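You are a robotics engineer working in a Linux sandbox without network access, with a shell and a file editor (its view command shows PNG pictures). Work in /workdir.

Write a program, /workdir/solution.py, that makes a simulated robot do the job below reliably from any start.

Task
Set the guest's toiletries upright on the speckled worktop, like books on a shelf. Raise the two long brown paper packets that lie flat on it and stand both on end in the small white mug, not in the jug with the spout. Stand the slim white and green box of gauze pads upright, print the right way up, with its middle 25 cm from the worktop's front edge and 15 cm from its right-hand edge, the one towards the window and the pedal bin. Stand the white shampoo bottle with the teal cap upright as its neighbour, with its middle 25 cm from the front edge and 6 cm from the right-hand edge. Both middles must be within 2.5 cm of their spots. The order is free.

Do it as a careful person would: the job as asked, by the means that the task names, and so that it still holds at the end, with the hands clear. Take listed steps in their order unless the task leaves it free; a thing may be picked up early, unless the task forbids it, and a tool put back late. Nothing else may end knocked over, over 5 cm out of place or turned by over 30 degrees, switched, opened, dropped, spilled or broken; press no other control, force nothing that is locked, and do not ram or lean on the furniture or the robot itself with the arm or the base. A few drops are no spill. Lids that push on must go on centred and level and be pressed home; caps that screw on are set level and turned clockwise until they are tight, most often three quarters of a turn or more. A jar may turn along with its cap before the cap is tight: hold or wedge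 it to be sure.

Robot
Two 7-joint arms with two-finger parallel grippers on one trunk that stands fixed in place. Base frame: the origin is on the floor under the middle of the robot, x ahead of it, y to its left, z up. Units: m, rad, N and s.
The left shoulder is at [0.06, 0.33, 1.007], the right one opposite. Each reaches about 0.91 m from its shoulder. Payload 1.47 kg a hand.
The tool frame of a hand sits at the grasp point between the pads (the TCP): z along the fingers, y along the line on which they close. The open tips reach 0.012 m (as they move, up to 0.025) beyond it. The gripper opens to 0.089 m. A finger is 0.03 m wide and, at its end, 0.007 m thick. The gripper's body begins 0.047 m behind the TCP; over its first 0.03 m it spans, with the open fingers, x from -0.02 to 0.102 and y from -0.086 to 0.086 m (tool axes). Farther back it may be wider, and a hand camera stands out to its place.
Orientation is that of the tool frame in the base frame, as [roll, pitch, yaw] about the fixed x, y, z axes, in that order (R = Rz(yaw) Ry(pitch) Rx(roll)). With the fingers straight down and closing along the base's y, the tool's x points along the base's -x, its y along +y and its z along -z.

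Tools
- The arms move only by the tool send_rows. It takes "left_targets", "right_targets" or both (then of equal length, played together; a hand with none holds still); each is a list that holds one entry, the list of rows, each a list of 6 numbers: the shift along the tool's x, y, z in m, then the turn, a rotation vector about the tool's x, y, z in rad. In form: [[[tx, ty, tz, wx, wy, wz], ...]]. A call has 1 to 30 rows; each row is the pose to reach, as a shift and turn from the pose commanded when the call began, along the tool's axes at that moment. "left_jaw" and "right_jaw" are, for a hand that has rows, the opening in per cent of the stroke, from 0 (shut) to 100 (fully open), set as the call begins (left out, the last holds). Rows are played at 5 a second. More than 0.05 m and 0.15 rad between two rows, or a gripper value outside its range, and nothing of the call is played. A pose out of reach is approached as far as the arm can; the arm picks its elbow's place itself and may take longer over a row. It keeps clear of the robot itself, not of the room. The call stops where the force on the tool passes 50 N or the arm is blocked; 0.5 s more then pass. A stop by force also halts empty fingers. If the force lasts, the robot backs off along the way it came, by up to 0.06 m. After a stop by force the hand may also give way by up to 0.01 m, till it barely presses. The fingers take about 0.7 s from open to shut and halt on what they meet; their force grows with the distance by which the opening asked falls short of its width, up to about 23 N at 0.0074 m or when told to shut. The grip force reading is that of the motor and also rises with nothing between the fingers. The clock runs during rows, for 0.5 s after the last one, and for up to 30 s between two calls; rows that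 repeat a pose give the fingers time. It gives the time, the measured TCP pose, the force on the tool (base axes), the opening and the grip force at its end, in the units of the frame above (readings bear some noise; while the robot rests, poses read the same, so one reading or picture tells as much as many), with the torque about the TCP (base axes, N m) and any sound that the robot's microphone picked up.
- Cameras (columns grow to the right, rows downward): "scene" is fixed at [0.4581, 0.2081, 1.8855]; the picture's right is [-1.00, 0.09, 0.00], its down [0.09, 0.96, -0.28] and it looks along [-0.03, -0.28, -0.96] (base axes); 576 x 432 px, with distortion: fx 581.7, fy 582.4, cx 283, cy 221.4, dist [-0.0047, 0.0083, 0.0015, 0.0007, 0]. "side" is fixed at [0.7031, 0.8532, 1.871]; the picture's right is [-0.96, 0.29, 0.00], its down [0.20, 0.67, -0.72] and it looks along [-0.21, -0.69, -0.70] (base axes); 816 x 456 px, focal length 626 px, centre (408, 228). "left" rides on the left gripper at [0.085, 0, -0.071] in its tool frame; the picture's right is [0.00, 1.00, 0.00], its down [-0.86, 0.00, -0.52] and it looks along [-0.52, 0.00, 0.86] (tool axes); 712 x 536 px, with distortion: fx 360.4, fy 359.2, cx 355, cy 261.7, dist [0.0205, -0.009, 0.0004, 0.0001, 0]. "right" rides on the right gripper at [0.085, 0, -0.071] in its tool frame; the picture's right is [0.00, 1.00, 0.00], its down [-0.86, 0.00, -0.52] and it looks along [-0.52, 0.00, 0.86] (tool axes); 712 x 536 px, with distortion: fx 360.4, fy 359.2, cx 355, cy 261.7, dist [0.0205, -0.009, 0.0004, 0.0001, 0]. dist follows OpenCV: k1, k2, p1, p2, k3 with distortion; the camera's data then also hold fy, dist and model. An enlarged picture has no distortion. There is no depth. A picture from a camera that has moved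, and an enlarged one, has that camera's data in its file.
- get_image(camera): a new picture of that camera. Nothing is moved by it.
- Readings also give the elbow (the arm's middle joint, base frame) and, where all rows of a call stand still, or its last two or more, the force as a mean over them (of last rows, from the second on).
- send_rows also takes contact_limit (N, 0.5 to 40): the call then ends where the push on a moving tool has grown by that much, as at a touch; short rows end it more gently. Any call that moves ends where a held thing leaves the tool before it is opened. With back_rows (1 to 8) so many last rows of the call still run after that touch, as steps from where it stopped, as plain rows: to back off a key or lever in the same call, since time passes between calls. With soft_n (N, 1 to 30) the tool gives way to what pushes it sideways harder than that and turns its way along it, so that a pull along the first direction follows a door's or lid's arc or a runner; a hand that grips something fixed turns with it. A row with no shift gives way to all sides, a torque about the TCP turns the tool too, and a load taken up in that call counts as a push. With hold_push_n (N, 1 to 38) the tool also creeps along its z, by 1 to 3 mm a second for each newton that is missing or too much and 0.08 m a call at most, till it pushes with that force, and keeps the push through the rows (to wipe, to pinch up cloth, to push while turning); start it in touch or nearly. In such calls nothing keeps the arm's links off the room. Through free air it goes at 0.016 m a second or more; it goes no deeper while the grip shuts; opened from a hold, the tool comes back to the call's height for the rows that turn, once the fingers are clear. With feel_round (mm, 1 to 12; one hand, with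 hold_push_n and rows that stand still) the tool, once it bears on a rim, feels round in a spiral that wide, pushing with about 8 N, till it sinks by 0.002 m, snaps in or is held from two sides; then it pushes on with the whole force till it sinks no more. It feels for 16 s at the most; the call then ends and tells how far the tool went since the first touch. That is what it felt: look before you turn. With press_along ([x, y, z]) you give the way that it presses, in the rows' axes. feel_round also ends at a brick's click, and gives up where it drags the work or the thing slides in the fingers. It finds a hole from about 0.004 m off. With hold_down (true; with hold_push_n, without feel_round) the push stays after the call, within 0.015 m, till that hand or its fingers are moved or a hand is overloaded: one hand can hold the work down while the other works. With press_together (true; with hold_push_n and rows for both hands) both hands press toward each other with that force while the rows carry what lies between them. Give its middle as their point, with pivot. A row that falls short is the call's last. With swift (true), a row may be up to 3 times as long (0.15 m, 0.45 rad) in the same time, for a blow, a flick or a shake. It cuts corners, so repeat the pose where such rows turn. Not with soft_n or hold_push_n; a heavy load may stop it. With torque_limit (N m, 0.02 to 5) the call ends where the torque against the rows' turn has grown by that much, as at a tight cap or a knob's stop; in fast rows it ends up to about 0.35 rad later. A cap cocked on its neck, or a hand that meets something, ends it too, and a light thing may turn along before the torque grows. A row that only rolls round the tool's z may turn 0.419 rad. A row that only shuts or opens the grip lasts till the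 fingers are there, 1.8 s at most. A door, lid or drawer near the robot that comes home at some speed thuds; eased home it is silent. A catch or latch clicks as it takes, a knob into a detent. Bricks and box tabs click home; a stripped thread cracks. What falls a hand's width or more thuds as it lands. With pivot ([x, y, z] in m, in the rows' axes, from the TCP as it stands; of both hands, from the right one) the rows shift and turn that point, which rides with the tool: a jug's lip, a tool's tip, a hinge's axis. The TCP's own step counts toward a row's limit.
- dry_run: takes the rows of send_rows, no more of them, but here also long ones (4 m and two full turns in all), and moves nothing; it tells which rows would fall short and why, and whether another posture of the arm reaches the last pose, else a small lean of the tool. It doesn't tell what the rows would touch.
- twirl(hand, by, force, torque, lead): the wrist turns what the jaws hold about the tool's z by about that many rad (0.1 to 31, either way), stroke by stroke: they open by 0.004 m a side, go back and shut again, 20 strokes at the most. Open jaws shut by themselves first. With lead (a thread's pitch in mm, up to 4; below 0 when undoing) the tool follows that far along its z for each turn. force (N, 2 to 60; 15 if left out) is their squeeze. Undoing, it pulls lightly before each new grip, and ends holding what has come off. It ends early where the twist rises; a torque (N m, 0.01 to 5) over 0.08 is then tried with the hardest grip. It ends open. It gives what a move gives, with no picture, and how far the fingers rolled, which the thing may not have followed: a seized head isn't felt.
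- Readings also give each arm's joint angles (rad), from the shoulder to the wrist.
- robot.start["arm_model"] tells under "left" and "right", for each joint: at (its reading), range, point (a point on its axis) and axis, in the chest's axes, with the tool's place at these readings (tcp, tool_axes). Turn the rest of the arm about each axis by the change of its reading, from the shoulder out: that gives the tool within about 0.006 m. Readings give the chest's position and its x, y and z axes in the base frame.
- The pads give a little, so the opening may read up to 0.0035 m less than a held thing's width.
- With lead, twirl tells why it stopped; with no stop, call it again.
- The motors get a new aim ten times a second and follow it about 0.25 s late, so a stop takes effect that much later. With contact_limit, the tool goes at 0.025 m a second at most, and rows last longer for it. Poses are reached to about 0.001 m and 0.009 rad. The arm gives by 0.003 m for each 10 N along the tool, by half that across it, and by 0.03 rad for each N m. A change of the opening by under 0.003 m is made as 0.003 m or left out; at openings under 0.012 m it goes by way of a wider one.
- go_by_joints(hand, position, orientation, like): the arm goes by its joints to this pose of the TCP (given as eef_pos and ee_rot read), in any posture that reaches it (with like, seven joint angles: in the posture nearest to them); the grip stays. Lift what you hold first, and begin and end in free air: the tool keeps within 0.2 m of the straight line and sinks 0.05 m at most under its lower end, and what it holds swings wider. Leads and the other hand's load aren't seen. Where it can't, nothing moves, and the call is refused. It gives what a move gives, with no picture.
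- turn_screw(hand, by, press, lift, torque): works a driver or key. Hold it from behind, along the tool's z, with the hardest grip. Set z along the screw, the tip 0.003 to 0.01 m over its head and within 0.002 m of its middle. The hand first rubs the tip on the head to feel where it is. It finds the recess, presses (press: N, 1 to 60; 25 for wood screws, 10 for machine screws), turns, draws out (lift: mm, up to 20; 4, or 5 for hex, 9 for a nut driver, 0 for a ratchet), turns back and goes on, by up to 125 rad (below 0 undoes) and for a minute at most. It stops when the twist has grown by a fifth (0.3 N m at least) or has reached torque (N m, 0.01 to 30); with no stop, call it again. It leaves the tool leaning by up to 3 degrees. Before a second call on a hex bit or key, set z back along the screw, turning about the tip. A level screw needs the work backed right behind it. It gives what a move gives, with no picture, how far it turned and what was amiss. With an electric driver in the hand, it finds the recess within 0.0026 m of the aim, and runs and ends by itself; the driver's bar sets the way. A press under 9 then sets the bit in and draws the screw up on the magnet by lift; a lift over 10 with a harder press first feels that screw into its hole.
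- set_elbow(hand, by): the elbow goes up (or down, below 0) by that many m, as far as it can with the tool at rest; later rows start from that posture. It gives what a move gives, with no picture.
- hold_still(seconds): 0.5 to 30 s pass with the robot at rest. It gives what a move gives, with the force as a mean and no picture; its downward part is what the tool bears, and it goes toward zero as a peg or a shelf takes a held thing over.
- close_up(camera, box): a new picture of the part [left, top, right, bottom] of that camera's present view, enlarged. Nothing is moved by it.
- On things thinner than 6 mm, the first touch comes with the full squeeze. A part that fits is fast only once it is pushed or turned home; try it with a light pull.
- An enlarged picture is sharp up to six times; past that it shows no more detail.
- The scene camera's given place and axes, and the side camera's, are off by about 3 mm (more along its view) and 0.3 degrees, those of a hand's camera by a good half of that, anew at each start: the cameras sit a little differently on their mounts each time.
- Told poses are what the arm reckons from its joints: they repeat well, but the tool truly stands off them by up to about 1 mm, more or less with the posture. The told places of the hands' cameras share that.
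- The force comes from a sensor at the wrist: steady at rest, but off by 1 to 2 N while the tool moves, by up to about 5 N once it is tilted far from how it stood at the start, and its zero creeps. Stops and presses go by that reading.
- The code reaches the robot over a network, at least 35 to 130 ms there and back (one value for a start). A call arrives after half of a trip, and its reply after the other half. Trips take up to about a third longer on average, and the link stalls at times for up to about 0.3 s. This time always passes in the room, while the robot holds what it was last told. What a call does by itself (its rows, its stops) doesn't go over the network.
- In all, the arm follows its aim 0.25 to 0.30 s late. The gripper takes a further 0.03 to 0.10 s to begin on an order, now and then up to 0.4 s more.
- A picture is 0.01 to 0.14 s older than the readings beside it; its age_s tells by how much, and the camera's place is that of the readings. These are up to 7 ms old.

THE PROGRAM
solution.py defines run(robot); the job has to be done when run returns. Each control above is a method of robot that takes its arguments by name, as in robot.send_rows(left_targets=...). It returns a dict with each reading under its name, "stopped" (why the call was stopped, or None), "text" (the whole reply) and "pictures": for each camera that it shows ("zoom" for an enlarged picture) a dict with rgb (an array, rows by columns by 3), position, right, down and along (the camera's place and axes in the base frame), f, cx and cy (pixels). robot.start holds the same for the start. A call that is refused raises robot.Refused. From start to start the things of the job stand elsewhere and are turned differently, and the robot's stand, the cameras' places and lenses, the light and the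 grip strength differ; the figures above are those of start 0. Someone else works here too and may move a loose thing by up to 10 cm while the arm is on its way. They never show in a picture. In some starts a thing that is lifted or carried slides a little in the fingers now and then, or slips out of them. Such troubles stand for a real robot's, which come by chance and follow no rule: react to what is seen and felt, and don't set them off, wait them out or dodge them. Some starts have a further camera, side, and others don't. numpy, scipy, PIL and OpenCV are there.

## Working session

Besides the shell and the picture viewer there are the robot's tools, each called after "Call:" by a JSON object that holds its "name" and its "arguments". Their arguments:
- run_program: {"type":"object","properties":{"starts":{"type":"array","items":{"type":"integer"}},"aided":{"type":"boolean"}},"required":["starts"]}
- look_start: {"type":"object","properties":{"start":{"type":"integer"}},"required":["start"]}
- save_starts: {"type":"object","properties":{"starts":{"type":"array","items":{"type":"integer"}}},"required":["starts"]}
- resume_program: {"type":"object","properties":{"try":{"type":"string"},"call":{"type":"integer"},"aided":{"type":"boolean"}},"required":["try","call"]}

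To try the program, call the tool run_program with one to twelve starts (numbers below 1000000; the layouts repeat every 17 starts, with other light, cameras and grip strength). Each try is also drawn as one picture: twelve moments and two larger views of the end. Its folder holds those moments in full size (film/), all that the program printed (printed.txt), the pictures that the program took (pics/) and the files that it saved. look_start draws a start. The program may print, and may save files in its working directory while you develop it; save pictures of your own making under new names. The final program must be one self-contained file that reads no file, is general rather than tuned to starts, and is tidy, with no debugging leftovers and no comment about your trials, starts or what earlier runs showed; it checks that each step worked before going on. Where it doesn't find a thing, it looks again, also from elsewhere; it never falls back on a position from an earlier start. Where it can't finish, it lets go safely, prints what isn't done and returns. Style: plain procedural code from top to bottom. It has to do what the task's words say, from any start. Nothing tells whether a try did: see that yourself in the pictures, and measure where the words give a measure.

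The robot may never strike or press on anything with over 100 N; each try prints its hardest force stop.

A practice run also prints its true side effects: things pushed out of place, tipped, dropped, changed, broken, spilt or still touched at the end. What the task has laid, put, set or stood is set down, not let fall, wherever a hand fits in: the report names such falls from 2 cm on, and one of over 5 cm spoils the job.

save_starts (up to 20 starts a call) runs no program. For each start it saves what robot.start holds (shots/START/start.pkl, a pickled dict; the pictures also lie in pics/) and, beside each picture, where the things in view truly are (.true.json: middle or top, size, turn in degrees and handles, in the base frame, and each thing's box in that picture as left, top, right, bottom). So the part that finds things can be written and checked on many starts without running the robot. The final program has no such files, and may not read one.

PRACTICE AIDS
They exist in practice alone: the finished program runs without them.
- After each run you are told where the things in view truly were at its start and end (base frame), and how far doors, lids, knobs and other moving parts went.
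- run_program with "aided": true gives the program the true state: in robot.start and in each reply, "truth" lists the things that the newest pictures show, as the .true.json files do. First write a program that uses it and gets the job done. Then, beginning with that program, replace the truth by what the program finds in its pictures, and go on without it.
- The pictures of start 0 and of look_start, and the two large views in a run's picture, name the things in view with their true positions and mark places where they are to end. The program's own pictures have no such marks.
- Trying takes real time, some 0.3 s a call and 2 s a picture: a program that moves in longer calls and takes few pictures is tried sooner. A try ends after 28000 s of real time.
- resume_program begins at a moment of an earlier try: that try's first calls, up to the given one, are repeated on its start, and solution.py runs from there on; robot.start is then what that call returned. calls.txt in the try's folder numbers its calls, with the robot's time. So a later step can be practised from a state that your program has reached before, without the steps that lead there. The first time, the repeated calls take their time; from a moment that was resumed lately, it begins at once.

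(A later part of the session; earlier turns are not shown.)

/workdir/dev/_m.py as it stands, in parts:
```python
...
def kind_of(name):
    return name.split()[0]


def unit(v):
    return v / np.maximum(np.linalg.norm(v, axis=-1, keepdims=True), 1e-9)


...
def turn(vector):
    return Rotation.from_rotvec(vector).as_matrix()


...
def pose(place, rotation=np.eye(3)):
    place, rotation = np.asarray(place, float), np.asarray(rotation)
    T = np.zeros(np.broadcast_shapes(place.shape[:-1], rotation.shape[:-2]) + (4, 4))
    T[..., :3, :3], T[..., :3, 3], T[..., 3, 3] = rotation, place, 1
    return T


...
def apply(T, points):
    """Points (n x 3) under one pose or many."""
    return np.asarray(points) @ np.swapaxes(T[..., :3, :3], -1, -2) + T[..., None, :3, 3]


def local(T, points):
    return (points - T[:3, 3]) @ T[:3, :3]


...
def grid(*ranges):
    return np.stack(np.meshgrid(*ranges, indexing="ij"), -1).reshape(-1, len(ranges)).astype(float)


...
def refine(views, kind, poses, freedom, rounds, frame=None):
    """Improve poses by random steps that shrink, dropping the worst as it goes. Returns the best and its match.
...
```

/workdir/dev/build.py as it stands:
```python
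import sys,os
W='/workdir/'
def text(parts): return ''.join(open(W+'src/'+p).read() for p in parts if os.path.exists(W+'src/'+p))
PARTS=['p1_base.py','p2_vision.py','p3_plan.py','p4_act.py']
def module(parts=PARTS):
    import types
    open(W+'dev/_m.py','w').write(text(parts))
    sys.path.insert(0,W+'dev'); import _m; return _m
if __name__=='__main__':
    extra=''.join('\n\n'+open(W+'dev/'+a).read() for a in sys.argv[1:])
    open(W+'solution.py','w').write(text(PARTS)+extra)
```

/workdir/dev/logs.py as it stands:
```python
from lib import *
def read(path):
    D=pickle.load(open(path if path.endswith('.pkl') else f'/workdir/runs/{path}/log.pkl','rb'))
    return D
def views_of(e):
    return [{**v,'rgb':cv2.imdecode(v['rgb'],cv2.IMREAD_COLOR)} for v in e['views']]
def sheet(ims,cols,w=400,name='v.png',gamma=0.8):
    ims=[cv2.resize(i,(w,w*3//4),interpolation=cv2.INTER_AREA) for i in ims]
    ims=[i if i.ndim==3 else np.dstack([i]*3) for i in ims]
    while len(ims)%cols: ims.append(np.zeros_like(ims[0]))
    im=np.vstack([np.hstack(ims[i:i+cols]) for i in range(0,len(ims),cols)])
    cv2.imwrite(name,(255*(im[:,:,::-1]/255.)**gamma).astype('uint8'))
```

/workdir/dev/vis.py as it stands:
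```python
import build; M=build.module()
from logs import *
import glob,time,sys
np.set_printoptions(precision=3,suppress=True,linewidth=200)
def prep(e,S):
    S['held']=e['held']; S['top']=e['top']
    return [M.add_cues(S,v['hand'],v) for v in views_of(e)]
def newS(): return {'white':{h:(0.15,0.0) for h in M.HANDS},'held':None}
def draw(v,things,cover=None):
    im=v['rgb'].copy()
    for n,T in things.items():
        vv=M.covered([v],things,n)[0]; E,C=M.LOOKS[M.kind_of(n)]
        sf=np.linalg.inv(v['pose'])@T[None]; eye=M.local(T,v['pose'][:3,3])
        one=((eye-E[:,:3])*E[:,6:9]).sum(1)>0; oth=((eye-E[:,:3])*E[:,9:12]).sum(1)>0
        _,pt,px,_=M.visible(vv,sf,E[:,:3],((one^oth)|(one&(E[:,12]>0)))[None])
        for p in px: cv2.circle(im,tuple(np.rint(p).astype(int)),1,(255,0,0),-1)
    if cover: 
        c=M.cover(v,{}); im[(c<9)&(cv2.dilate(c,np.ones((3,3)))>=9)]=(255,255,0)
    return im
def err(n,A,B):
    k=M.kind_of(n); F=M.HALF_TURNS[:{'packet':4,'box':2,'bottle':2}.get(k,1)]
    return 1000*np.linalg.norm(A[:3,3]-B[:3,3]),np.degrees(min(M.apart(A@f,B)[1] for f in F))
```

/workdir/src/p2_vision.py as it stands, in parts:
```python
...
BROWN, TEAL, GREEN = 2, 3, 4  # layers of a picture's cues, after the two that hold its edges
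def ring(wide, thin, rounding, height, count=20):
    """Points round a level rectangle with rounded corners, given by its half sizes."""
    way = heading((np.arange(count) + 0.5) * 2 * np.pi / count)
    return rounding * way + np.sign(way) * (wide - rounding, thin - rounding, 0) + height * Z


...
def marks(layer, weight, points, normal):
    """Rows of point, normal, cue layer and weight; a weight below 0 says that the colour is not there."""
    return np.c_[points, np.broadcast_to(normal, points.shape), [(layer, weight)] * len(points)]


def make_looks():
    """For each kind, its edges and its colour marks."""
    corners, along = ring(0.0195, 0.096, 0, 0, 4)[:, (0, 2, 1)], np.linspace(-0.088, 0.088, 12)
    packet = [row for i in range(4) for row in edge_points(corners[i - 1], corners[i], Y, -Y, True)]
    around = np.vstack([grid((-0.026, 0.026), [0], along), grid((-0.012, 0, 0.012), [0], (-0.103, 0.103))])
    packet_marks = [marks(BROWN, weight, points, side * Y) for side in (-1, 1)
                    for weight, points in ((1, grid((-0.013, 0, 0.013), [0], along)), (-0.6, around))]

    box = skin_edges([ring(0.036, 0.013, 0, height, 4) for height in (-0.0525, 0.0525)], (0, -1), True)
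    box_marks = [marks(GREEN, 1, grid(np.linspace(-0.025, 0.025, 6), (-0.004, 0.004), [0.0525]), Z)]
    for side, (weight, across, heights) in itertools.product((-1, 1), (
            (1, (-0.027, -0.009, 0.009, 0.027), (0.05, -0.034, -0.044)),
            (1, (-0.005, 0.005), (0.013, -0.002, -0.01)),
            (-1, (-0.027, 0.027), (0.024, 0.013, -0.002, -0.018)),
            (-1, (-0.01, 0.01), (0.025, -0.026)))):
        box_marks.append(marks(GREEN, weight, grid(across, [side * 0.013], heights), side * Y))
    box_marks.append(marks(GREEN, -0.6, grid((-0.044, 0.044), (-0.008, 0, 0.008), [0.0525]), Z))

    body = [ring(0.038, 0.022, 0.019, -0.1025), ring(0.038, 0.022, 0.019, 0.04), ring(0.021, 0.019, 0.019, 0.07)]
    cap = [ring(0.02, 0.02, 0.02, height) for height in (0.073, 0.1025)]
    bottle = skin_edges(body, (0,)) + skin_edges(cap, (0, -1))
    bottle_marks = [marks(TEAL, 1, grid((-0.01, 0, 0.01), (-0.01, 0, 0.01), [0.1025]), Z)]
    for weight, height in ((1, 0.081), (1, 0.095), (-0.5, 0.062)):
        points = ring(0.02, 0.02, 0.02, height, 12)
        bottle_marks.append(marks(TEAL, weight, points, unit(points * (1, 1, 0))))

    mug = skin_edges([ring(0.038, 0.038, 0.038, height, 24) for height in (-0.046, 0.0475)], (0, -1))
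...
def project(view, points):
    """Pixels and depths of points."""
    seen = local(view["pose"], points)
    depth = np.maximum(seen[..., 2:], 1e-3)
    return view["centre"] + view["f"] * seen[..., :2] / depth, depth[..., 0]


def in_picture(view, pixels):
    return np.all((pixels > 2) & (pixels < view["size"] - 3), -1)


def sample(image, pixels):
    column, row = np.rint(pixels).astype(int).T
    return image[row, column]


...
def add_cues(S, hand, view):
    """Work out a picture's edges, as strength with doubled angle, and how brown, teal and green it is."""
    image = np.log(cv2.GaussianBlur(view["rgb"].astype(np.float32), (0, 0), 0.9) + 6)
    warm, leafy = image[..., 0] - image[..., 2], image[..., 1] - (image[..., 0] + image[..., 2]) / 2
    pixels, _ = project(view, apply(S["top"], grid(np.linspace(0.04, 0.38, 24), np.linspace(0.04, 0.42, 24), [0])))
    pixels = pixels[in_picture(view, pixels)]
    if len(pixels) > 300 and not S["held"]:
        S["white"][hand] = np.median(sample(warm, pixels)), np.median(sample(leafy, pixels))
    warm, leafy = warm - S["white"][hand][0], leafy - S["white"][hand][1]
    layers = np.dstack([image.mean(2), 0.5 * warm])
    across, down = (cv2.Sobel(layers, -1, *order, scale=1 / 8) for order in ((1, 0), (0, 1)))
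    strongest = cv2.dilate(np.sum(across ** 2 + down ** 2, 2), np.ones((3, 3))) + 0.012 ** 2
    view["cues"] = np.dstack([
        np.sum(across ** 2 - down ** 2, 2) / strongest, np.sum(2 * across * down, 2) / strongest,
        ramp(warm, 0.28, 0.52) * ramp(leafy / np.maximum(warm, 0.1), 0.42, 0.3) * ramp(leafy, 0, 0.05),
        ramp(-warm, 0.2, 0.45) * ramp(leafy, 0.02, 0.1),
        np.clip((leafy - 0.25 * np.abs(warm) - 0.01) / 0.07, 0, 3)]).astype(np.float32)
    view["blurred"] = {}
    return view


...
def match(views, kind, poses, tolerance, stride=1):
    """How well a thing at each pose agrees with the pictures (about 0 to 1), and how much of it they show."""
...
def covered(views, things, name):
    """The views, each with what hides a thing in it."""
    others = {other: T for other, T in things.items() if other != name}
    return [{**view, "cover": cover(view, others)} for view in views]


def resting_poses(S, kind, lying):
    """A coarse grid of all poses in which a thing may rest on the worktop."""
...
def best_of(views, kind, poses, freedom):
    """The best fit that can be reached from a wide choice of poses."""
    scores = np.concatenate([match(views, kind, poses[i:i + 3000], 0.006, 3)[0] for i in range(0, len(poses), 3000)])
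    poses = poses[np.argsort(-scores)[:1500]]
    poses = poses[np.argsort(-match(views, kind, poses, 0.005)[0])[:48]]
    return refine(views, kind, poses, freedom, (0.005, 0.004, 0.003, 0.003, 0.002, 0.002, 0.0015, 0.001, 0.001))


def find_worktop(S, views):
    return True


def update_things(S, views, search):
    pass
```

View /workdir/dev/v.png

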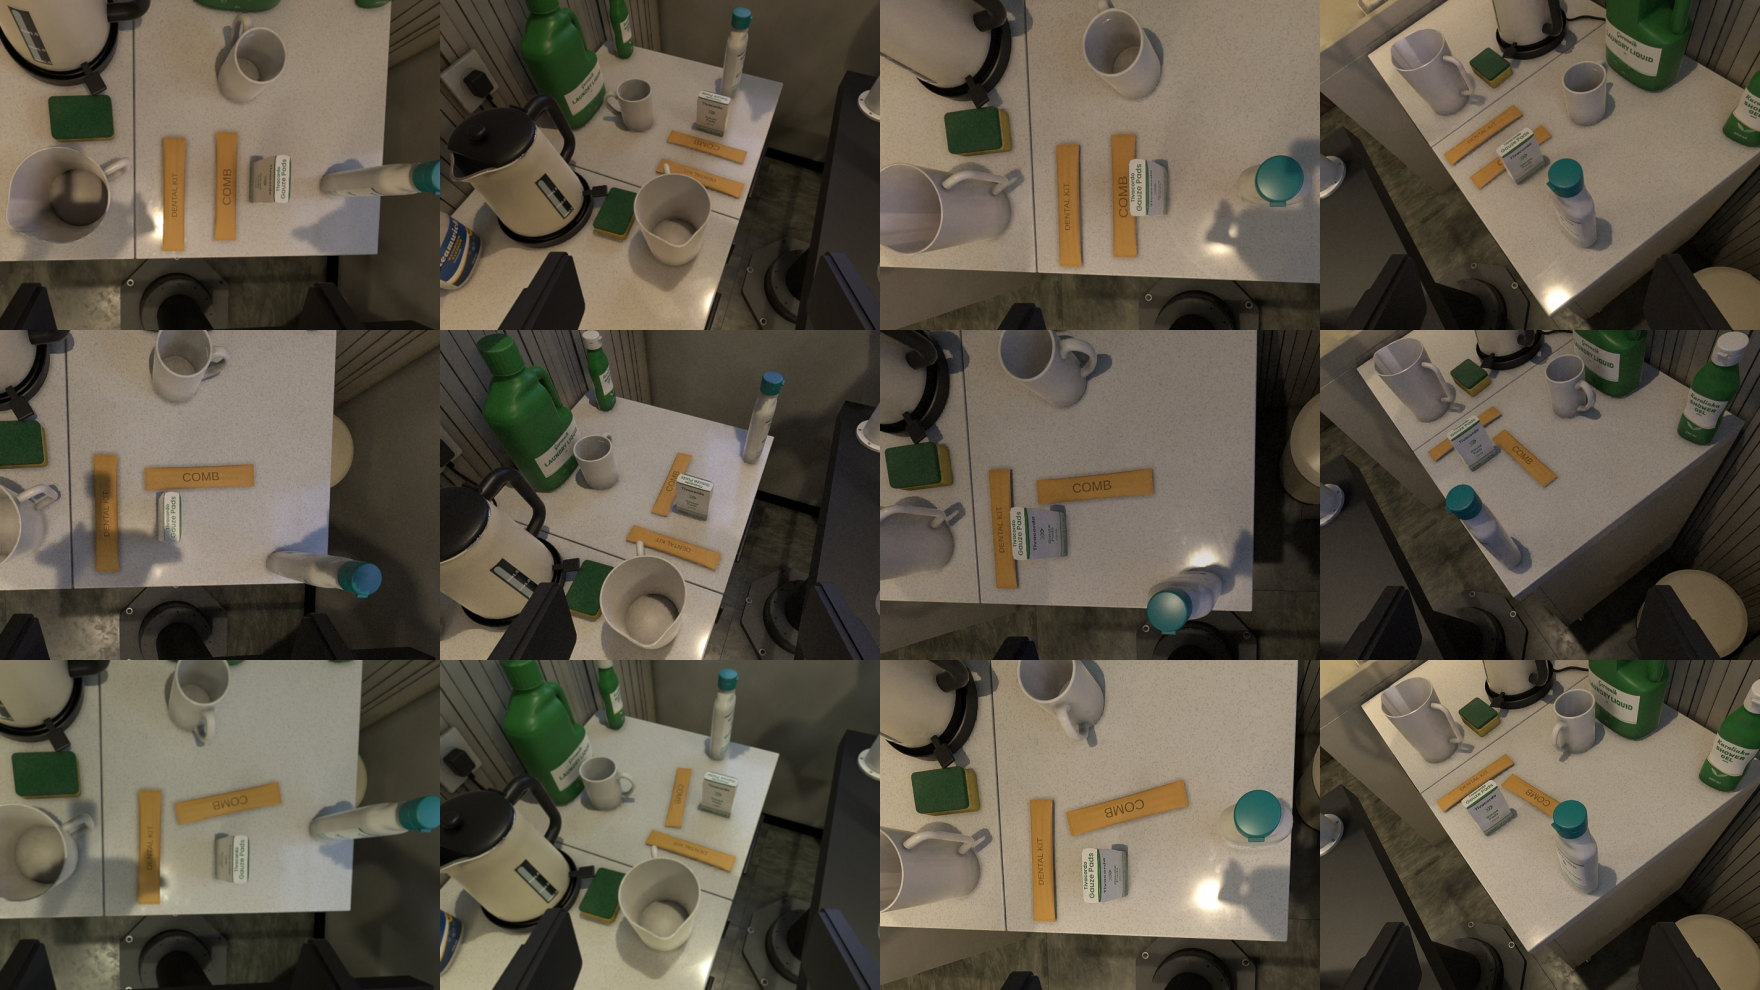

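```bash
cd /workdir/dev; export OMP_NUM_THREADS=1 OPENBLAS_NUM_THREADS=1; python - <<'E'
p='/workdir/src/p2_vision.py'; s=open(p).read()
s=s.replace('''def find_worktop(S, views):
    return True
''','''def find_worktop(S, views):
    """Fit the front and right-hand edges, where the light top meets the darker room. True if both are clear."""
    offsets, along = np.arange(-0.12, 0.12, 0.001), np.linspace(0.14, 0.34, 21)
    lights = [np.log(cv2.GaussianBlur(view["rgb"].mean(2), (0, 0), 1) + 6) for view in views]
    fits = []
    for yaw in np.radians(np.arange(-10, 10.1, 0.5)):
        frame, corner, clearness = S["top"] @ pose((0, 0, 0), turn(yaw * Z)), np.zeros(3), []
        for axis, order in enumerate(((0, 1, 2), (1, 0, 2))):
            points = apply(frame, grid(offsets, along, [0])[:, order]).reshape(len(offsets), -1, 3)
            steps = []
            for view, light in zip(views, lights):
                pixels = project(view, points)[0]
                shown = in_picture(view, pixels)
                values = sample(light, (pixels * shown[..., None]).reshape(-1, 2)).reshape(shown.shape)
                steps.append(np.tanh(1.5 * (values[4:] - values[:-4])) * shown[4:] * shown[:-4])
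            steps = np.mean(steps, (0, 2))
            corner[axis] = offsets[steps.argmax() + 2]
            clearness.append(steps.max())
        fits.append((sum(clearness), min(clearness), frame @ pose(corner)))
    _, clearness, top = max(fits, key=lambda fit: fit[0])
    if clearness > 0.15:
        S["top"] = top
    S["dbg"] = clearness
    return clearness > 0.15
''')
open(p,'w').write(s)
E
cat > v3.py <<'E'
from vis import *
RUNS=['007_start0','007_start5']+[f'008_start{s}' for s in (18,20,21,26,27,28,29,31)]
for r in RUNS:
    L=read(r)['log']; S=newS(); e=L[0]; V=prep(e,S); true=e['top']
    S['top']=M.pose((0.31,-0.23,0.77)); t=time.time(); ok=M.find_worktop(S,V)
    print(r,ok,'%.2f'%S['dbg'],(S['top'][:3,3]-true[:3,3])*1000,'%.1f'%np.degrees(np.arctan2(S['top'][1,0],S['top'][0,0])),'%.1fs'%(time.time()-t))
    S['top']=true; things={}
    for n in ['bottle','jug','mug','box','packet 1']:
        k=M.kind_of(n); t=time.time(); cv=M.covered(V,things,n)
        T,sc,sh=M.best_of(cv,k,M.resting_poses(S,k,k=='packet'),np.array([1,1,0,0,0,25]))
        e_=min(err(m,T,e['after'][m]) for m in e['after'] if M.kind_of(m)==k)
        ts=M.match(M.covered(V,e['after'],n),k,e['after'][n][None],0.002)
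        print('   ',n,'score %.2f shown %d err %.1f mm %.1f deg | true %.2f  %.1fs'%(sc,sh,*e_,ts[0][0],time.time()-t))
        things[n]=T
E
python v3.py
```

```text
007_start0 True 0.31 [-3.  1.  0.] 0.0 0.1s
    bottle score 0.72 shown 205 err 1.8 mm 1.8 deg | true 0.72  1.6s
    jug score 0.59 shown 248 err 7.5 mm 0.9 deg | true 0.42  1.1s
    mug score 0.58 shown 215 err 4.9 mm 4.9 deg | true 0.52  0.7s
    box score 0.38 shown 142 err 1.5 mm 1.4 deg | true 0.37  0.9s
    packet 1 score 0.84 shown 139 err 1.6 mm 0.3 deg | true 0.79  1.0s
007_start5 True 0.39 [ 1.549 -0.762  0.   ] 0.5 0.1s
    bottle score 0.75 shown 197 err 2.0 mm 11.0 deg | true 0.73  1.4s
    jug score 0.55 shown 249 err 3.2 mm 2.0 deg | true 0.51  1.1s
    mug score 0.56 shown 224 err 2.7 mm 1.4 deg | true 0.54  0.7s
    box score 0.38 shown 142 err 1.9 mm 1.1 deg | true 0.36  0.9s
    packet 1 score 0.84 shown 137 err 2.9 mm 0.4 deg | true 0.79  0.9s
008_start18 True 0.58 [-1. -1.  0.] 0.0 0.1s
    bottle score 0.81 shown 197 err 1.4 mm 4.3 deg | true 0.79  1.4s
    jug score 0.63 shown 235 err 5.5 mm 2.4 deg | true 0.54  1.0s
    mug score 0.59 shown 215 err 730.1 mm 58.2 deg | true 0.00  0.7s
    box score 0.41 shown 135 err 2.1 mm 2.0 deg | true 0.38  0.8s
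    packet 1 score 0.89 shown 140 err 1.9 mm 0.3 deg | true 0.84  1.0s
008_start20 True 0.66 [-1.  4.  0.] 0.0 0.1s
    bottle score 0.71 shown 226 err 2.5 mm 1.0 deg | true 0.66  1.4s
    jug score 0.53 shown 215 err 6.6 mm 1.1 deg | true 0.40  1.0s
    mug score 0.60 shown 207 err 2.8 mm 2.3 deg | true 0.53  0.6s
    box score 0.45 shown 137 err 4.6 mm 0.4 deg | true 0.40  0.8s
    packet 1 score 0.87 shown 121 err 2.5 mm 0.0 deg | true 0.83  0.9s
008_start21 True 0.60 [-4.  1.  0.] 0.0 0.1s
    bottle score 0.82 shown 218 err 1.3 mm 1.2 deg | true 0.80  1.3s
    jug score 0.62 shown 236 err 6.2 mm 0.6 deg | true 0.50  1.0s
    mug score 0.56 shown 197 err 1.2 mm 0.1 deg | true 0.54  0.7s
    box score 0.43 shown 131 err 2.5 mm 1.4 deg | true 0.40  0.9s
    packet 1 score 0.87 shown 141 err 1.9 mm 0.0 deg | true 0.83  1.0s
008_start26 True 0.51 [-3.  2.  0.] 0.0 0.1s
    bottle score 0.65 shown 222 err 1.7 mm 9.1 deg | true 0.63  1.5s
    jug score 0.52 shown 211 err 6.6 mm 0.8 deg | true 0.39  1.0s
    mug score 0.53 shown 218 err 3.1 mm 2.5 deg | true 0.46  0.7s
    box score 0.38 shown 113 err 2.3 mm 1.0 deg | true 0.34  0.9s
    packet 1 score 0.88 shown 146 err 1.6 mm 0.0 deg | true 0.85  1.0s
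008_start27 True 0.64 [-4.106 -0.192  0.   ] -0.5 0.1s
    bottle score 0.72 shown 230 err 1.5 mm 3.2 deg | true 0.69  1.4s
    jug score 0.62 shown 237 err 5.5 mm 2.1 deg | true 0.56  1.1s
    mug score 0.66 shown 218 err 2.3 mm 1.1 deg | true 0.62  0.7s
    box score 0.44 shown 137 err 1.3 mm 1.2 deg | true 0.42  0.8s
    packet 1 score 0.89 shown 134 err 2.0 mm 0.4 deg | true 0.88  1.0s
008_start28 True 0.59 [ 0. -2.  0.] 0.0 0.1s
    bottle score 0.73 shown 197 err 3.9 mm 2.2 deg | true 0.67  1.4s
    jug score 0.57 shown 238 err 2.5 mm 1.5 deg | true 0.54  1.1s
    mug score 0.63 shown 208 err 756.0 mm 100.0 deg | true 0.00  0.7s
    box score 0.41 shown 129 err 1.4 mm 0.6 deg | true 0.37  0.9s
    packet 1 score 0.87 shown 134 err 4.3 mm 0.0 deg | true 0.71  0.9s
008_start29 True 0.52 [-2. -1.  0.] 0.0 0.1s
    bottle score 0.79 shown 217 err 1.6 mm 2.6 deg | true 0.77  1.4s
    jug score 0.60 shown 236 err 1.6 mm 0.7 deg | true 0.56  1.0s
    mug score 0.57 shown 198 err 1.5 mm 0.4 deg | true 0.56  0.6s
    box score 0.44 shown 137 err 0.8 mm 1.1 deg | true 0.43  0.8s
    packet 1 score 0.88 shown 138 err 2.2 mm 0.5 deg | true 0.87  0.9s
008_start31 True 0.47 [-6.097  0.826  0.   ] -0.5 0.1s
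    bottle score 0.73 shown 226 err 0.7 mm 14.6 deg | true 0.72  1.4s
    jug score 0.52 shown 237 err 8.3 mm 1.5 deg | true 0.48  1.0s
    mug score 0.63 shown 201 err 1.0 mm 0.7 deg | true 0.62  0.6s
    box score 0.41 shown 129 err 5.4 mm 0.2 deg | true 0.39  0.8s
    packet 1 score 0.85 shown 125 err 1.6 mm 0.6 deg | true 0.83  1.0s
```

```bash
cd /workdir/dev; export OMP_NUM_THREADS=1 OPENBLAS_NUM_THREADS=1; cat >> vis.py <<'E'
RUNS=['007_start0','007_start5']+[f'008_start{s}' for s in (18,20,21,26,27,28,29,31)]
NAMES={'comb packet': 'packet 1', 'dental kit packet': 'packet 2', 'mug': 'mug', 'box of gauze pads': 'box', 'shampoo bottle': 'bottle', 'white jug': 'jug'}
def true_pose(n,t):
    c=np.array(t['centre'],float); R=M.turn(np.radians(t['yaw'])*M.Z)
    if n.startswith('packet'): R=R@M.turn(-np.pi/2*M.X)
    if n=='mug': c=c-0.019*R[:,0]
    if n=='jug': c=c-0.016*R[:,0]
    if n=='bottle': c=c+0.005*M.Z
    return M.pose(c,R)
def truths(L):
    cur={}; out=[]
    for e in L:
        for v in e['views']:
            for t in v['truth'] or []:
                if t['name'] in NAMES and t['centre'][2]>0.6 and t['centre'][2]<1.3: cur[NAMES[t['name']]]=t
        out.append(dict(cur))
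    return out
E
cat > v4.py <<'E'
from vis import *
for r in RUNS:
    L=read(r)['log']; S=newS(); e=L[0]; V=prep(e,S); TT={n:true_pose(n,t) for n,t in truths(L)[0].items()}
    out=[]
    for n in ['bottle','jug','mug','box','packet 1']:
        k=M.kind_of(n); cv=M.covered(V,TT,n); P=M.resting_poses(S,k,k=='packet')
        T,sc,sh=M.refine(cv,k,TT[n][None],np.array([1,1,0,0,0,25]),(0.004,0.003,0.002,0.001,0.001))
        d=1000*M.local(TT[n],T[:3,3])
        P=P[np.linalg.norm(P[:,:3,3]-TT[n][:3,3],axis=1)>(0.1 if k in('packet','jug') else 0.06)]
        F,fs,fh=M.best_of(cv,k,P,np.array([1,1,0,0,0,25]))
        out.append('%s %.2f/%.2f(%d) [%.0f %.0f %.0f]'%(k,sc,fs,fh,*d))
    print(r[4:],' | '.join(out))
E
python v4.py
```

```text
start0 bottle 0.73/0.18(79) [1 -0 0] | jug 0.58/0.29(181) [-7 0 0] | mug 0.59/0.35(45) [4 2 0] | box 0.39/0.30(142) [-1 2 0] | packet 0.80/0.40(139) [-2 -0 -1]
start5 bottle 0.75/0.20(157) [2 1 0] | jug 0.54/0.27(123) [-3 -0 0] | mug 0.56/0.32(17) [-1 -2 0] | box 0.38/0.29(124) [1 -1 0] | packet 0.83/0.41(92) [2 0 0]
start18 bottle 0.81/0.15(155) [1 1 0] | jug 0.63/0.30(147) [-4 2 0] | mug 0.60/0.31(71) [-2 0 0] | box 0.41/0.29(119) [2 1 0] | packet 0.89/0.47(128) [0 0 1]
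start20 bottle 0.71/0.16(107) [-2 1 0] | jug 0.53/0.24(121) [-5 2 0] | mug 0.60/0.40(23) [-3 1 0] | box 0.44/0.37(70) [0 4 0] | packet 0.86/0.59(84) [-1 -0 -3]
start21 bottle 0.83/0.16(127) [-0 -1 0] | jug 0.61/0.30(139) [-6 0 0] | mug 0.57/0.39(18) [0 -1 0] | box 0.43/0.37(65) [-1 2 0] | packet 0.88/0.43(37) [2 -0 -0]
start26 bottle 0.67/0.15(159) [-1 1 0] | jug 0.52/0.30(111) [-6 -0 0] | mug 0.54/0.37(12) [2 1 0] | box 0.38/0.29(140) [1 2 0] | packet 0.86/0.47(144) [1 -0 -1]
start27 bottle 0.72/0.15(134) [1 -0 0] | jug 0.62/0.28(130) [-5 2 0] | mug 0.66/0.34(26) [1 2 0] | box 0.43/0.27(133) [1 0 0] | packet 0.90/0.42(135) [1 0 3]
start28 bottle 0.72/0.15(149) [4 0 0] | jug 0.57/0.26(166) [-2 1 0] | mug 0.63/0.31(78) [-2 2 0] | box 0.40/0.29(149) [1 -2 0] | packet 0.87/0.50(143) [-3 -0 -3]
start29 bottle 0.79/0.17(116) [2 -0 0] | jug 0.59/0.29(139) [-1 -1 0] | mug 0.57/0.40(24) [1 1 0] | box 0.44/0.35(74) [1 -1 0] | packet 0.88/0.62(98) [-1 -0 -1]
start31 bottle 0.73/0.16(118) [-0 0 0] | jug 0.55/0.27(171) [-4 1 0] | mug 0.62/0.34(21) [0 -1 0] | box 0.41/0.39(88) [2 -5 0] | packet 0.83/0.50(100) [0 -0 -0]
```

```bash
cd /workdir/dev; export OMP_NUM_THREADS=1 OPENBLAS_NUM_THREADS=1; cat >> vis.py <<'E'
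def crop(v,T,im,r=0.085,n=220):
    p,d=M.project(v,T[:3,3][None]); h=r*v['f']/d[0]; A=np.array([[n/2/h,0,n/2-p[0,0]*n/2/h],[0,n/2/h,n/2-p[0,1]*n/2/h]])
    return cv2.warpAffine(im,A,(n,n),flags=cv2.INTER_CUBIC)
def tile(rows,name='v.png'):
    im=np.vstack([np.hstack([i if i.ndim==3 else np.dstack([i]*3) for i in r]) for r in rows]); cv2.imwrite(name,im[:,:,::-1])
u8=lambda a:(np.clip(a,0,1)*255).astype('uint8')
E
cat > v5.py <<'E'
from vis import *
rows=[]
for r in ['007_start0','008_start20','008_start26','008_start31','008_start29']:
    L=read(r)['log']; S=newS(); e=L[0]; V=prep(e,S); TT={n:true_pose(n,t) for n,t in truths(L)[0].items()}
    row=[]
    for v in V: row+=[u8(crop(v,TT['box'],v['rgb'])/170.),u8(crop(v,TT['box'],v['cues'][...,4].copy()))]
    rows.append(row)
tile(rows)
E
python v5.py
```

```text
(no output)
```

View /workdir/dev/v.png

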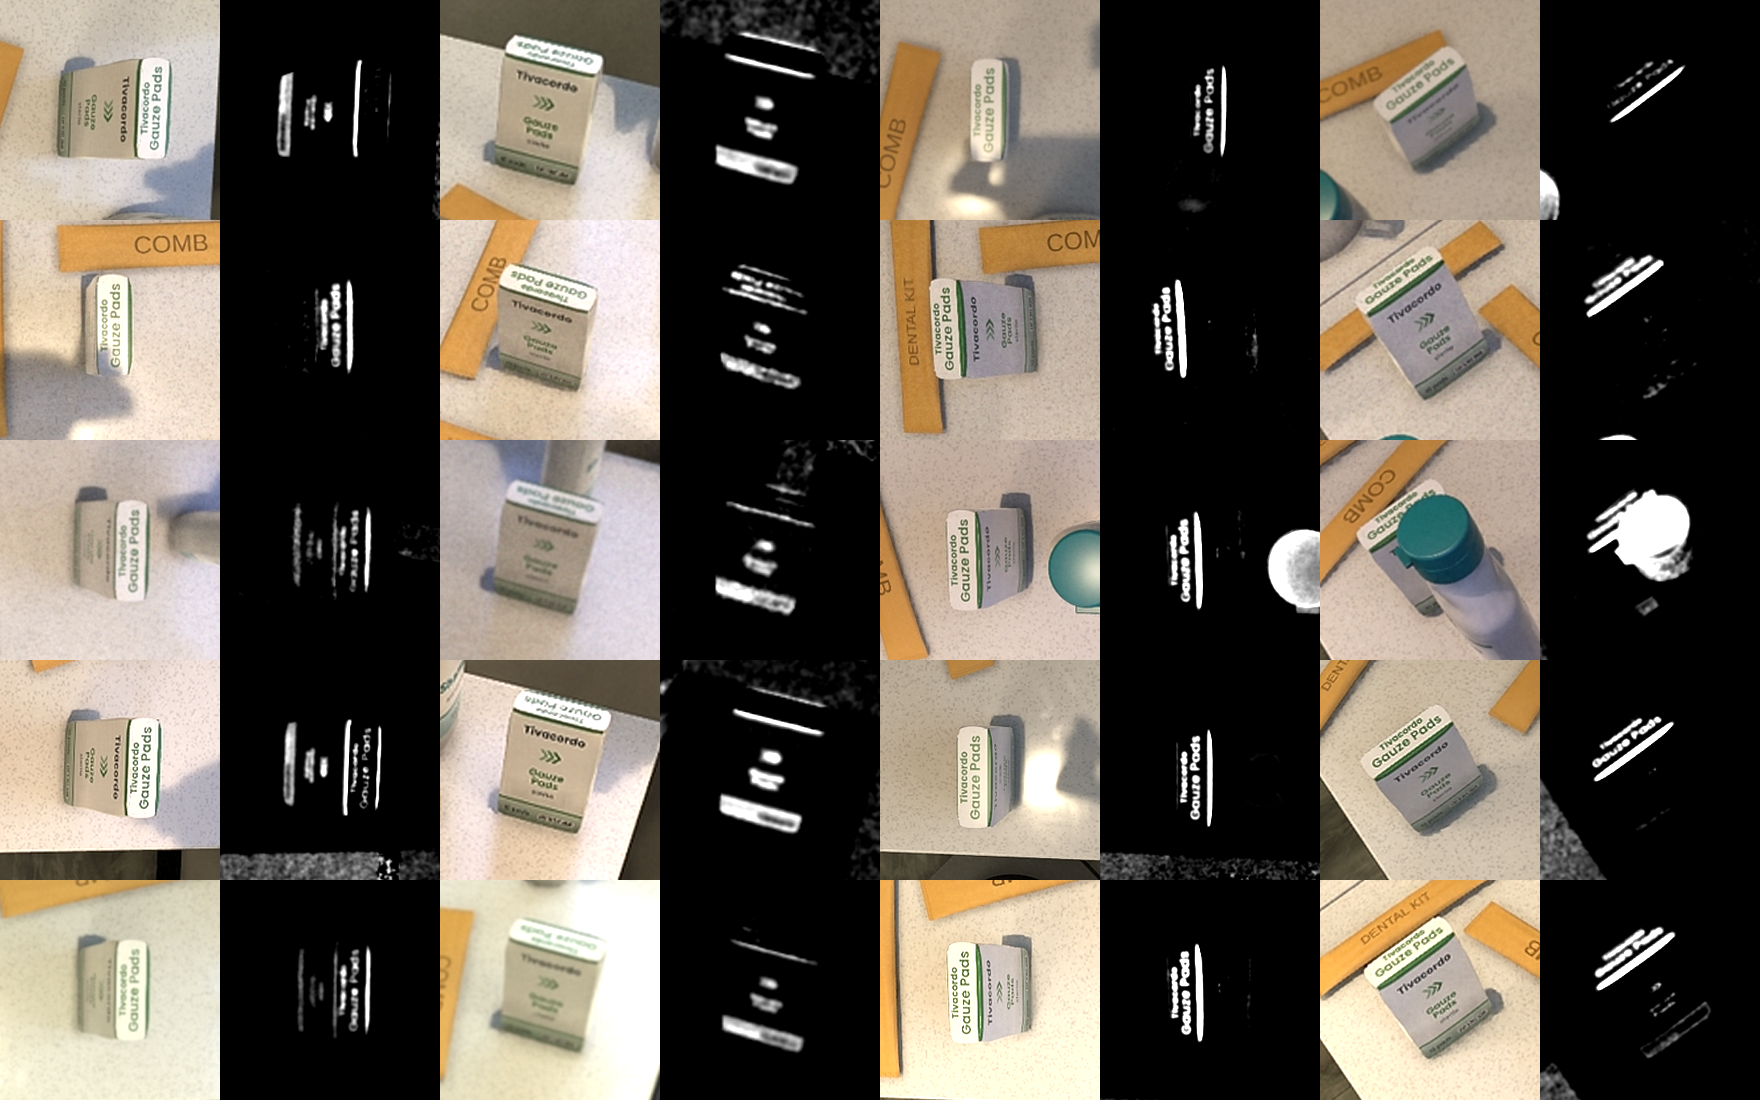

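```bash
cd /workdir/dev; export OMP_NUM_THREADS=1 OPENBLAS_NUM_THREADS=1; python - <<'E'
p='/workdir/src/p2_vision.py'; s=open(p).read()
s=s.replace('''        np.clip((leafy - 0.25 * np.abs(warm) - 0.01) / 0.07, 0, 3)]).astype(np.float32)''','''        np.clip((printed - 0.02) / 0.05, 0, 2)]).astype(np.float32)''')
s=s.replace('''    view["cues"] = np.dstack([''','''    printed = cv2.morphologyEx(cv2.GaussianBlur(leafy - 0.2 * np.abs(warm), (0, 0), 1.2), cv2.MORPH_TOPHAT,
                               np.ones((21, 21)))
    view["cues"] = np.dstack([''')
open(p,'w').write(s)
E
python v5.py; cp v.png v_a.png
cat > v6.py <<'E'
from vis import *
acc={k:[0,0] for k in ('face','top','side')}
xs=np.arange(-0.05,0.0501,0.001); zs=np.arange(0.065,-0.0651,-0.001); ys=np.arange(-0.03,0.0301,0.001)
for r in RUNS:
    L=read(r)['log']; S=newS(); TR=truths(L)
    for i,e in enumerate(L):
        if not e['search']: continue
        if i>12: break
        V=prep(e,S); TT={n:true_pose(n,t) for n,t in TR[i].items() if t['tilt']<4}
        T,_,_=M.refine(M.covered(V,TT,'box'),'box',TT['box'][None],np.array([1,1,0,0,0,25]),(0.002,0.001,0.001))
        for v in V:
            eye=M.unit(M.local(T,v['pose'][:3,3]))
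            for k,P,n in [('face',M.grid(xs,[s*0.013],zs).reshape(len(xs),-1,3),s*M.Y) for s in (1,-1)]+[('top',M.grid(xs,ys,[0.0525]).reshape(len(xs),-1,3),M.Z)]+[('side',M.grid([s*0.036],ys,zs).reshape(len(ys),-1,3),s*M.X) for s in (1,-1)]:
                if eye@n<0.3: continue
                px=M.project(v,M.apply(T,P.reshape(-1,3)))[0].reshape(*P.shape[:2],2).astype('float32')
                acc[k][0]+=cv2.remap(np.minimum(v['cues'][...,4],1),px[...,0],px[...,1],cv2.INTER_LINEAR); acc[k][1]+=1
ims=[]
for k,(a,n) in acc.items():
    a=(a/n).T; print(k,n); 
    if k=='face': print([(round(z*1000),round(float(a[i,40:61].mean()),2),round(float(a[i,20:28].mean()),2)) for i,z in enumerate(zs) if i%2==0])
    if k=='top': print([(round(z*1000),round(float(a[i,25:76].mean()),2)) for i,z in enumerate(ys) if i%2==0])
    im=np.zeros((131,101)); im[:a.shape[0],:a.shape[1]]=a; ims.append(cv2.resize(u8(im),None,fx=3,fy=3))
a=cv2.imread('v_a.png'); b=np.hstack(ims); b=np.dstack([b]*3); c=np.zeros((b.shape[0],a.shape[1],3),'uint8'); c[:,:b.shape[1]]=b
cv2.imwrite('v.png',cv2.resize(np.vstack([a,c]),None,fx=0.75,fy=0.75,interpolation=cv2.INTER_AREA))
E
python v6.py
```

```text
face 92
[(65, 0.34, 0.21), (63, 0.32, 0.2), (61, 0.29, 0.19), (59, 0.32, 0.22), (57, 0.42, 0.32), (55, 0.57, 0.48), (53, 0.7, 0.56), (51, 0.69, 0.54), (49, 0.55, 0.42), (47, 0.36, 0.28), (45, 0.23, 0.17), (43, 0.1, 0.09), (41, 0.05, 0.05), (39, 0.03, 0.03), (37, 0.02, 0.02), (35, 0.01, 0.01), (33, 0.0, 0.0), (31, 0.01, 0.0), (29, 0.03, 0.0), (27, 0.09, 0.0), (25, 0.17, 0.0), (23, 0.25, 0.0), (21, 0.33, 0.0), (19, 0.36, 0.0), (17, 0.33, 0.0), (15, 0.25, 0.0), (13, 0.17, 0.0), (11, 0.1, 0.0), (9, 0.07, 0.0), (7, 0.11, 0.0), (5, 0.19, 0.0), (3, 0.28, 0.0), (1, 0.37, 0.0), (-1, 0.44, 0.0), (-3, 0.48, 0.0), (-5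, 0.48, 0.0), (-7, 0.43, 0.0), (-9, 0.34, 0.0), (-11, 0.24, 0.0), (-13, 0.15, 0.0), (-15, 0.08, 0.0), (-17, 0.04, 0.0), (-19, 0.02, 0.0), (-21, 0.02, 0.01), (-23, 0.03, 0.02), (-25, 0.08, 0.08), (-27, 0.16, 0.15), (-29, 0.26, 0.24), (-31, 0.36, 0.33), (-33, 0.43, 0.39), (-35, 0.48, 0.43), (-37, 0.51, 0.45), (-39, 0.53, 0.47), (-41, 0.54, 0.47), (-43, 0.54, 0.45), (-45, 0.5, 0.39), (-47, 0.42, 0.31), (-49, 0.31, 0.22), (-51, 0.2, 0.14), (-53, 0.12, 0.08), (-55, 0.07, 0.04), (-57, 0.04, 0.02), (-59, 0.02, 0.01), (-61, 0.01, 0.01), (-63, 0.0, 0.01), (-65, 0.0, 0.01)]
top 116
[(-30, 0.03), (-28, 0.03), (-26, 0.03), (-24, 0.02), (-22, 0.01), (-20, 0.04), (-18, 0.13), (-16, 0.35), (-14, 0.55), (-12, 0.66), (-10, 0.48), (-8, 0.25), (-6, 0.3), (-4, 0.49), (-2, 0.52), (0, 0.36), (2, 0.25), (4, 0.32), (6, 0.34), (8, 0.23), (10, 0.15), (12, 0.21), (14, 0.21), (16, 0.11), (18, 0.05), (20, 0.03), (22, 0.02), (24, 0.01), (26, 0.01), (28, 0.02), (30, 0.02)]
side 22
```

View /workdir/dev/v.png

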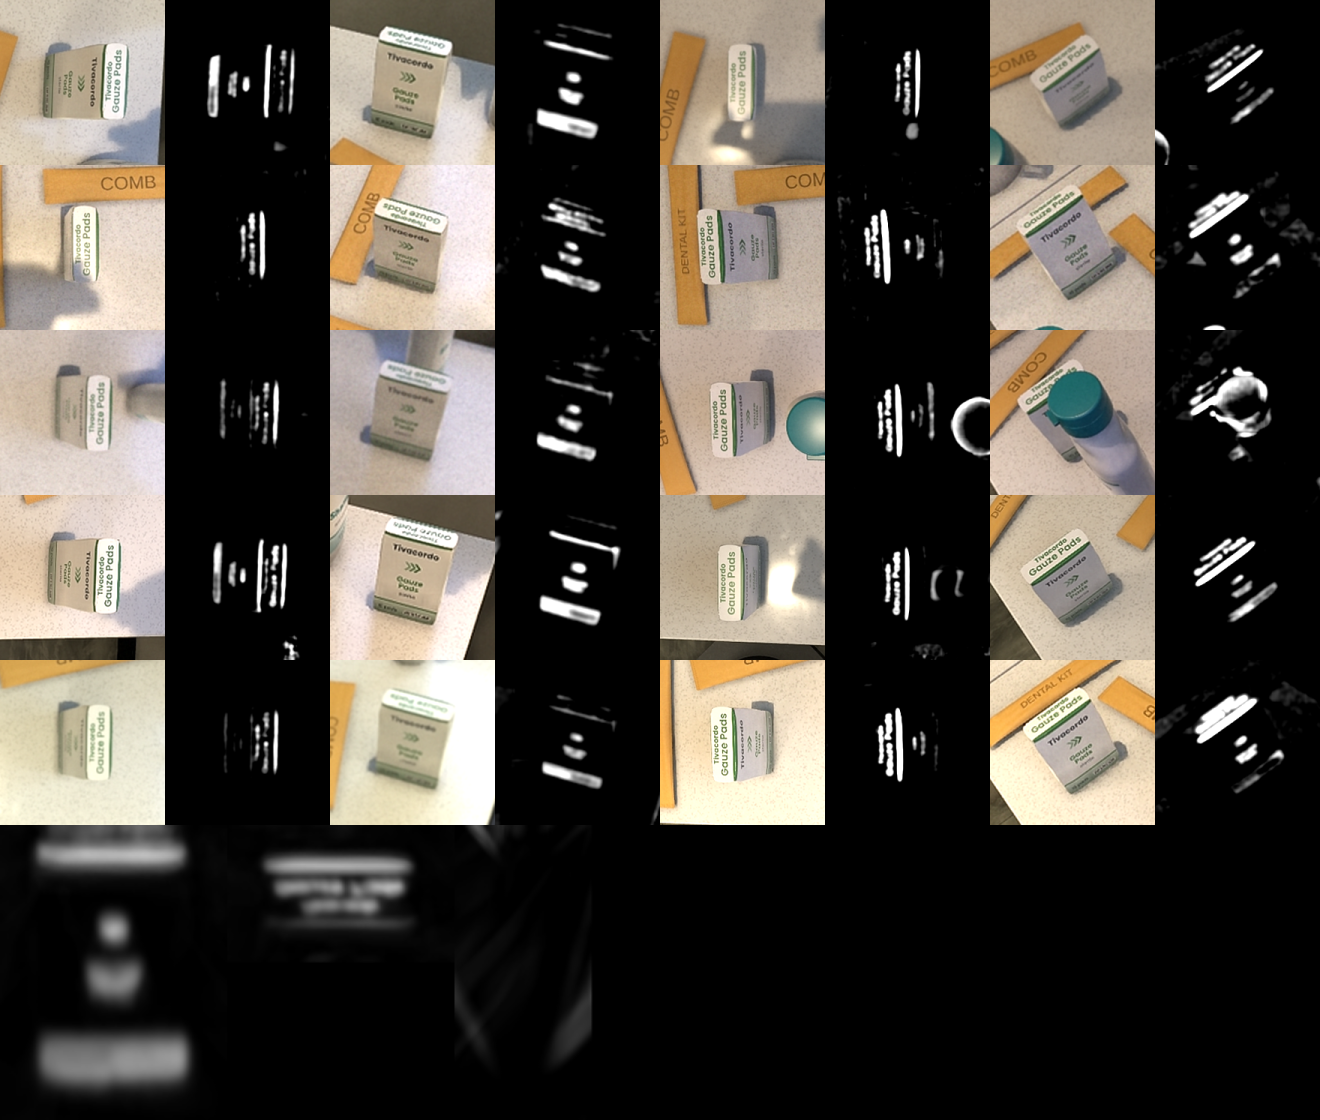

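```bash
cd /workdir/dev; export OMP_NUM_THREADS=1 OPENBLAS_NUM_THREADS=1; python - <<'E'
p='/workdir/src/p2_vision.py'; s=open(p).read()
a=s.index('    box_marks = [marks(GREEN'); b=s.index('    body = [ring(0.038')
s=s[:a]+'''    box_marks = [marks(GREEN, 1, grid(np.linspace(-0.025, 0.025, 5), (-0.011, -0.004, 0.004, 0.011), [0.0525]), Z),
                 marks(GREEN, -1, grid((-0.045, 0.045), (-0.008, 0, 0.008), [0.0525]), Z)]
    for side, (weight, across, heights) in itertools.product((-1, 1), (
            (1, (-0.027, -0.009, 0.009, 0.027), (0.052, -0.036, -0.043)),
            (1, (0,), (0.021, 0.017)), (1, (-0.007, 0.007), (-0.001, -0.006)),
            (-1, (-0.026, 0.026), (0.035, 0.018, 0, -0.018)), (-1, (-0.008, 0.008), (0.034, -0.02)))):
        box_marks.append(marks(GREEN, weight, grid(across, [side * 0.013], heights), side * Y))

'''+s[b:]
s=s.replace("np.clip((printed - 0.02) / 0.05, 0, 2)","np.clip((printed - 0.018) / 0.035, 0, 2)")
open(p,'w').write(s)
E
sed -i "s/for n in \['bottle','jug','mug','box','packet 1'\]/for n in sys.argv[1:]/" v4.py; python v4.py box
```

```text
start0 box 0.51/0.29(114) [-0 1 0]
start5 box 0.51/0.28(108) [-0 -2 0]
start18 box 0.52/0.26(145) [2 1 0]
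start20 box 0.59/0.26(128) [0 2 0]
start21 box 0.53/0.27(135) [-1 1 0]
start26 box 0.46/0.26(142) [2 2 0]
start27 box 0.57/0.27(131) [1 -0 0]
start28 box 0.53/0.27(146) [2 -3 0]
start29 box 0.51/0.32(78) [0 -1 0]
start31 box 0.55/0.33(67) [0 2 0]
```

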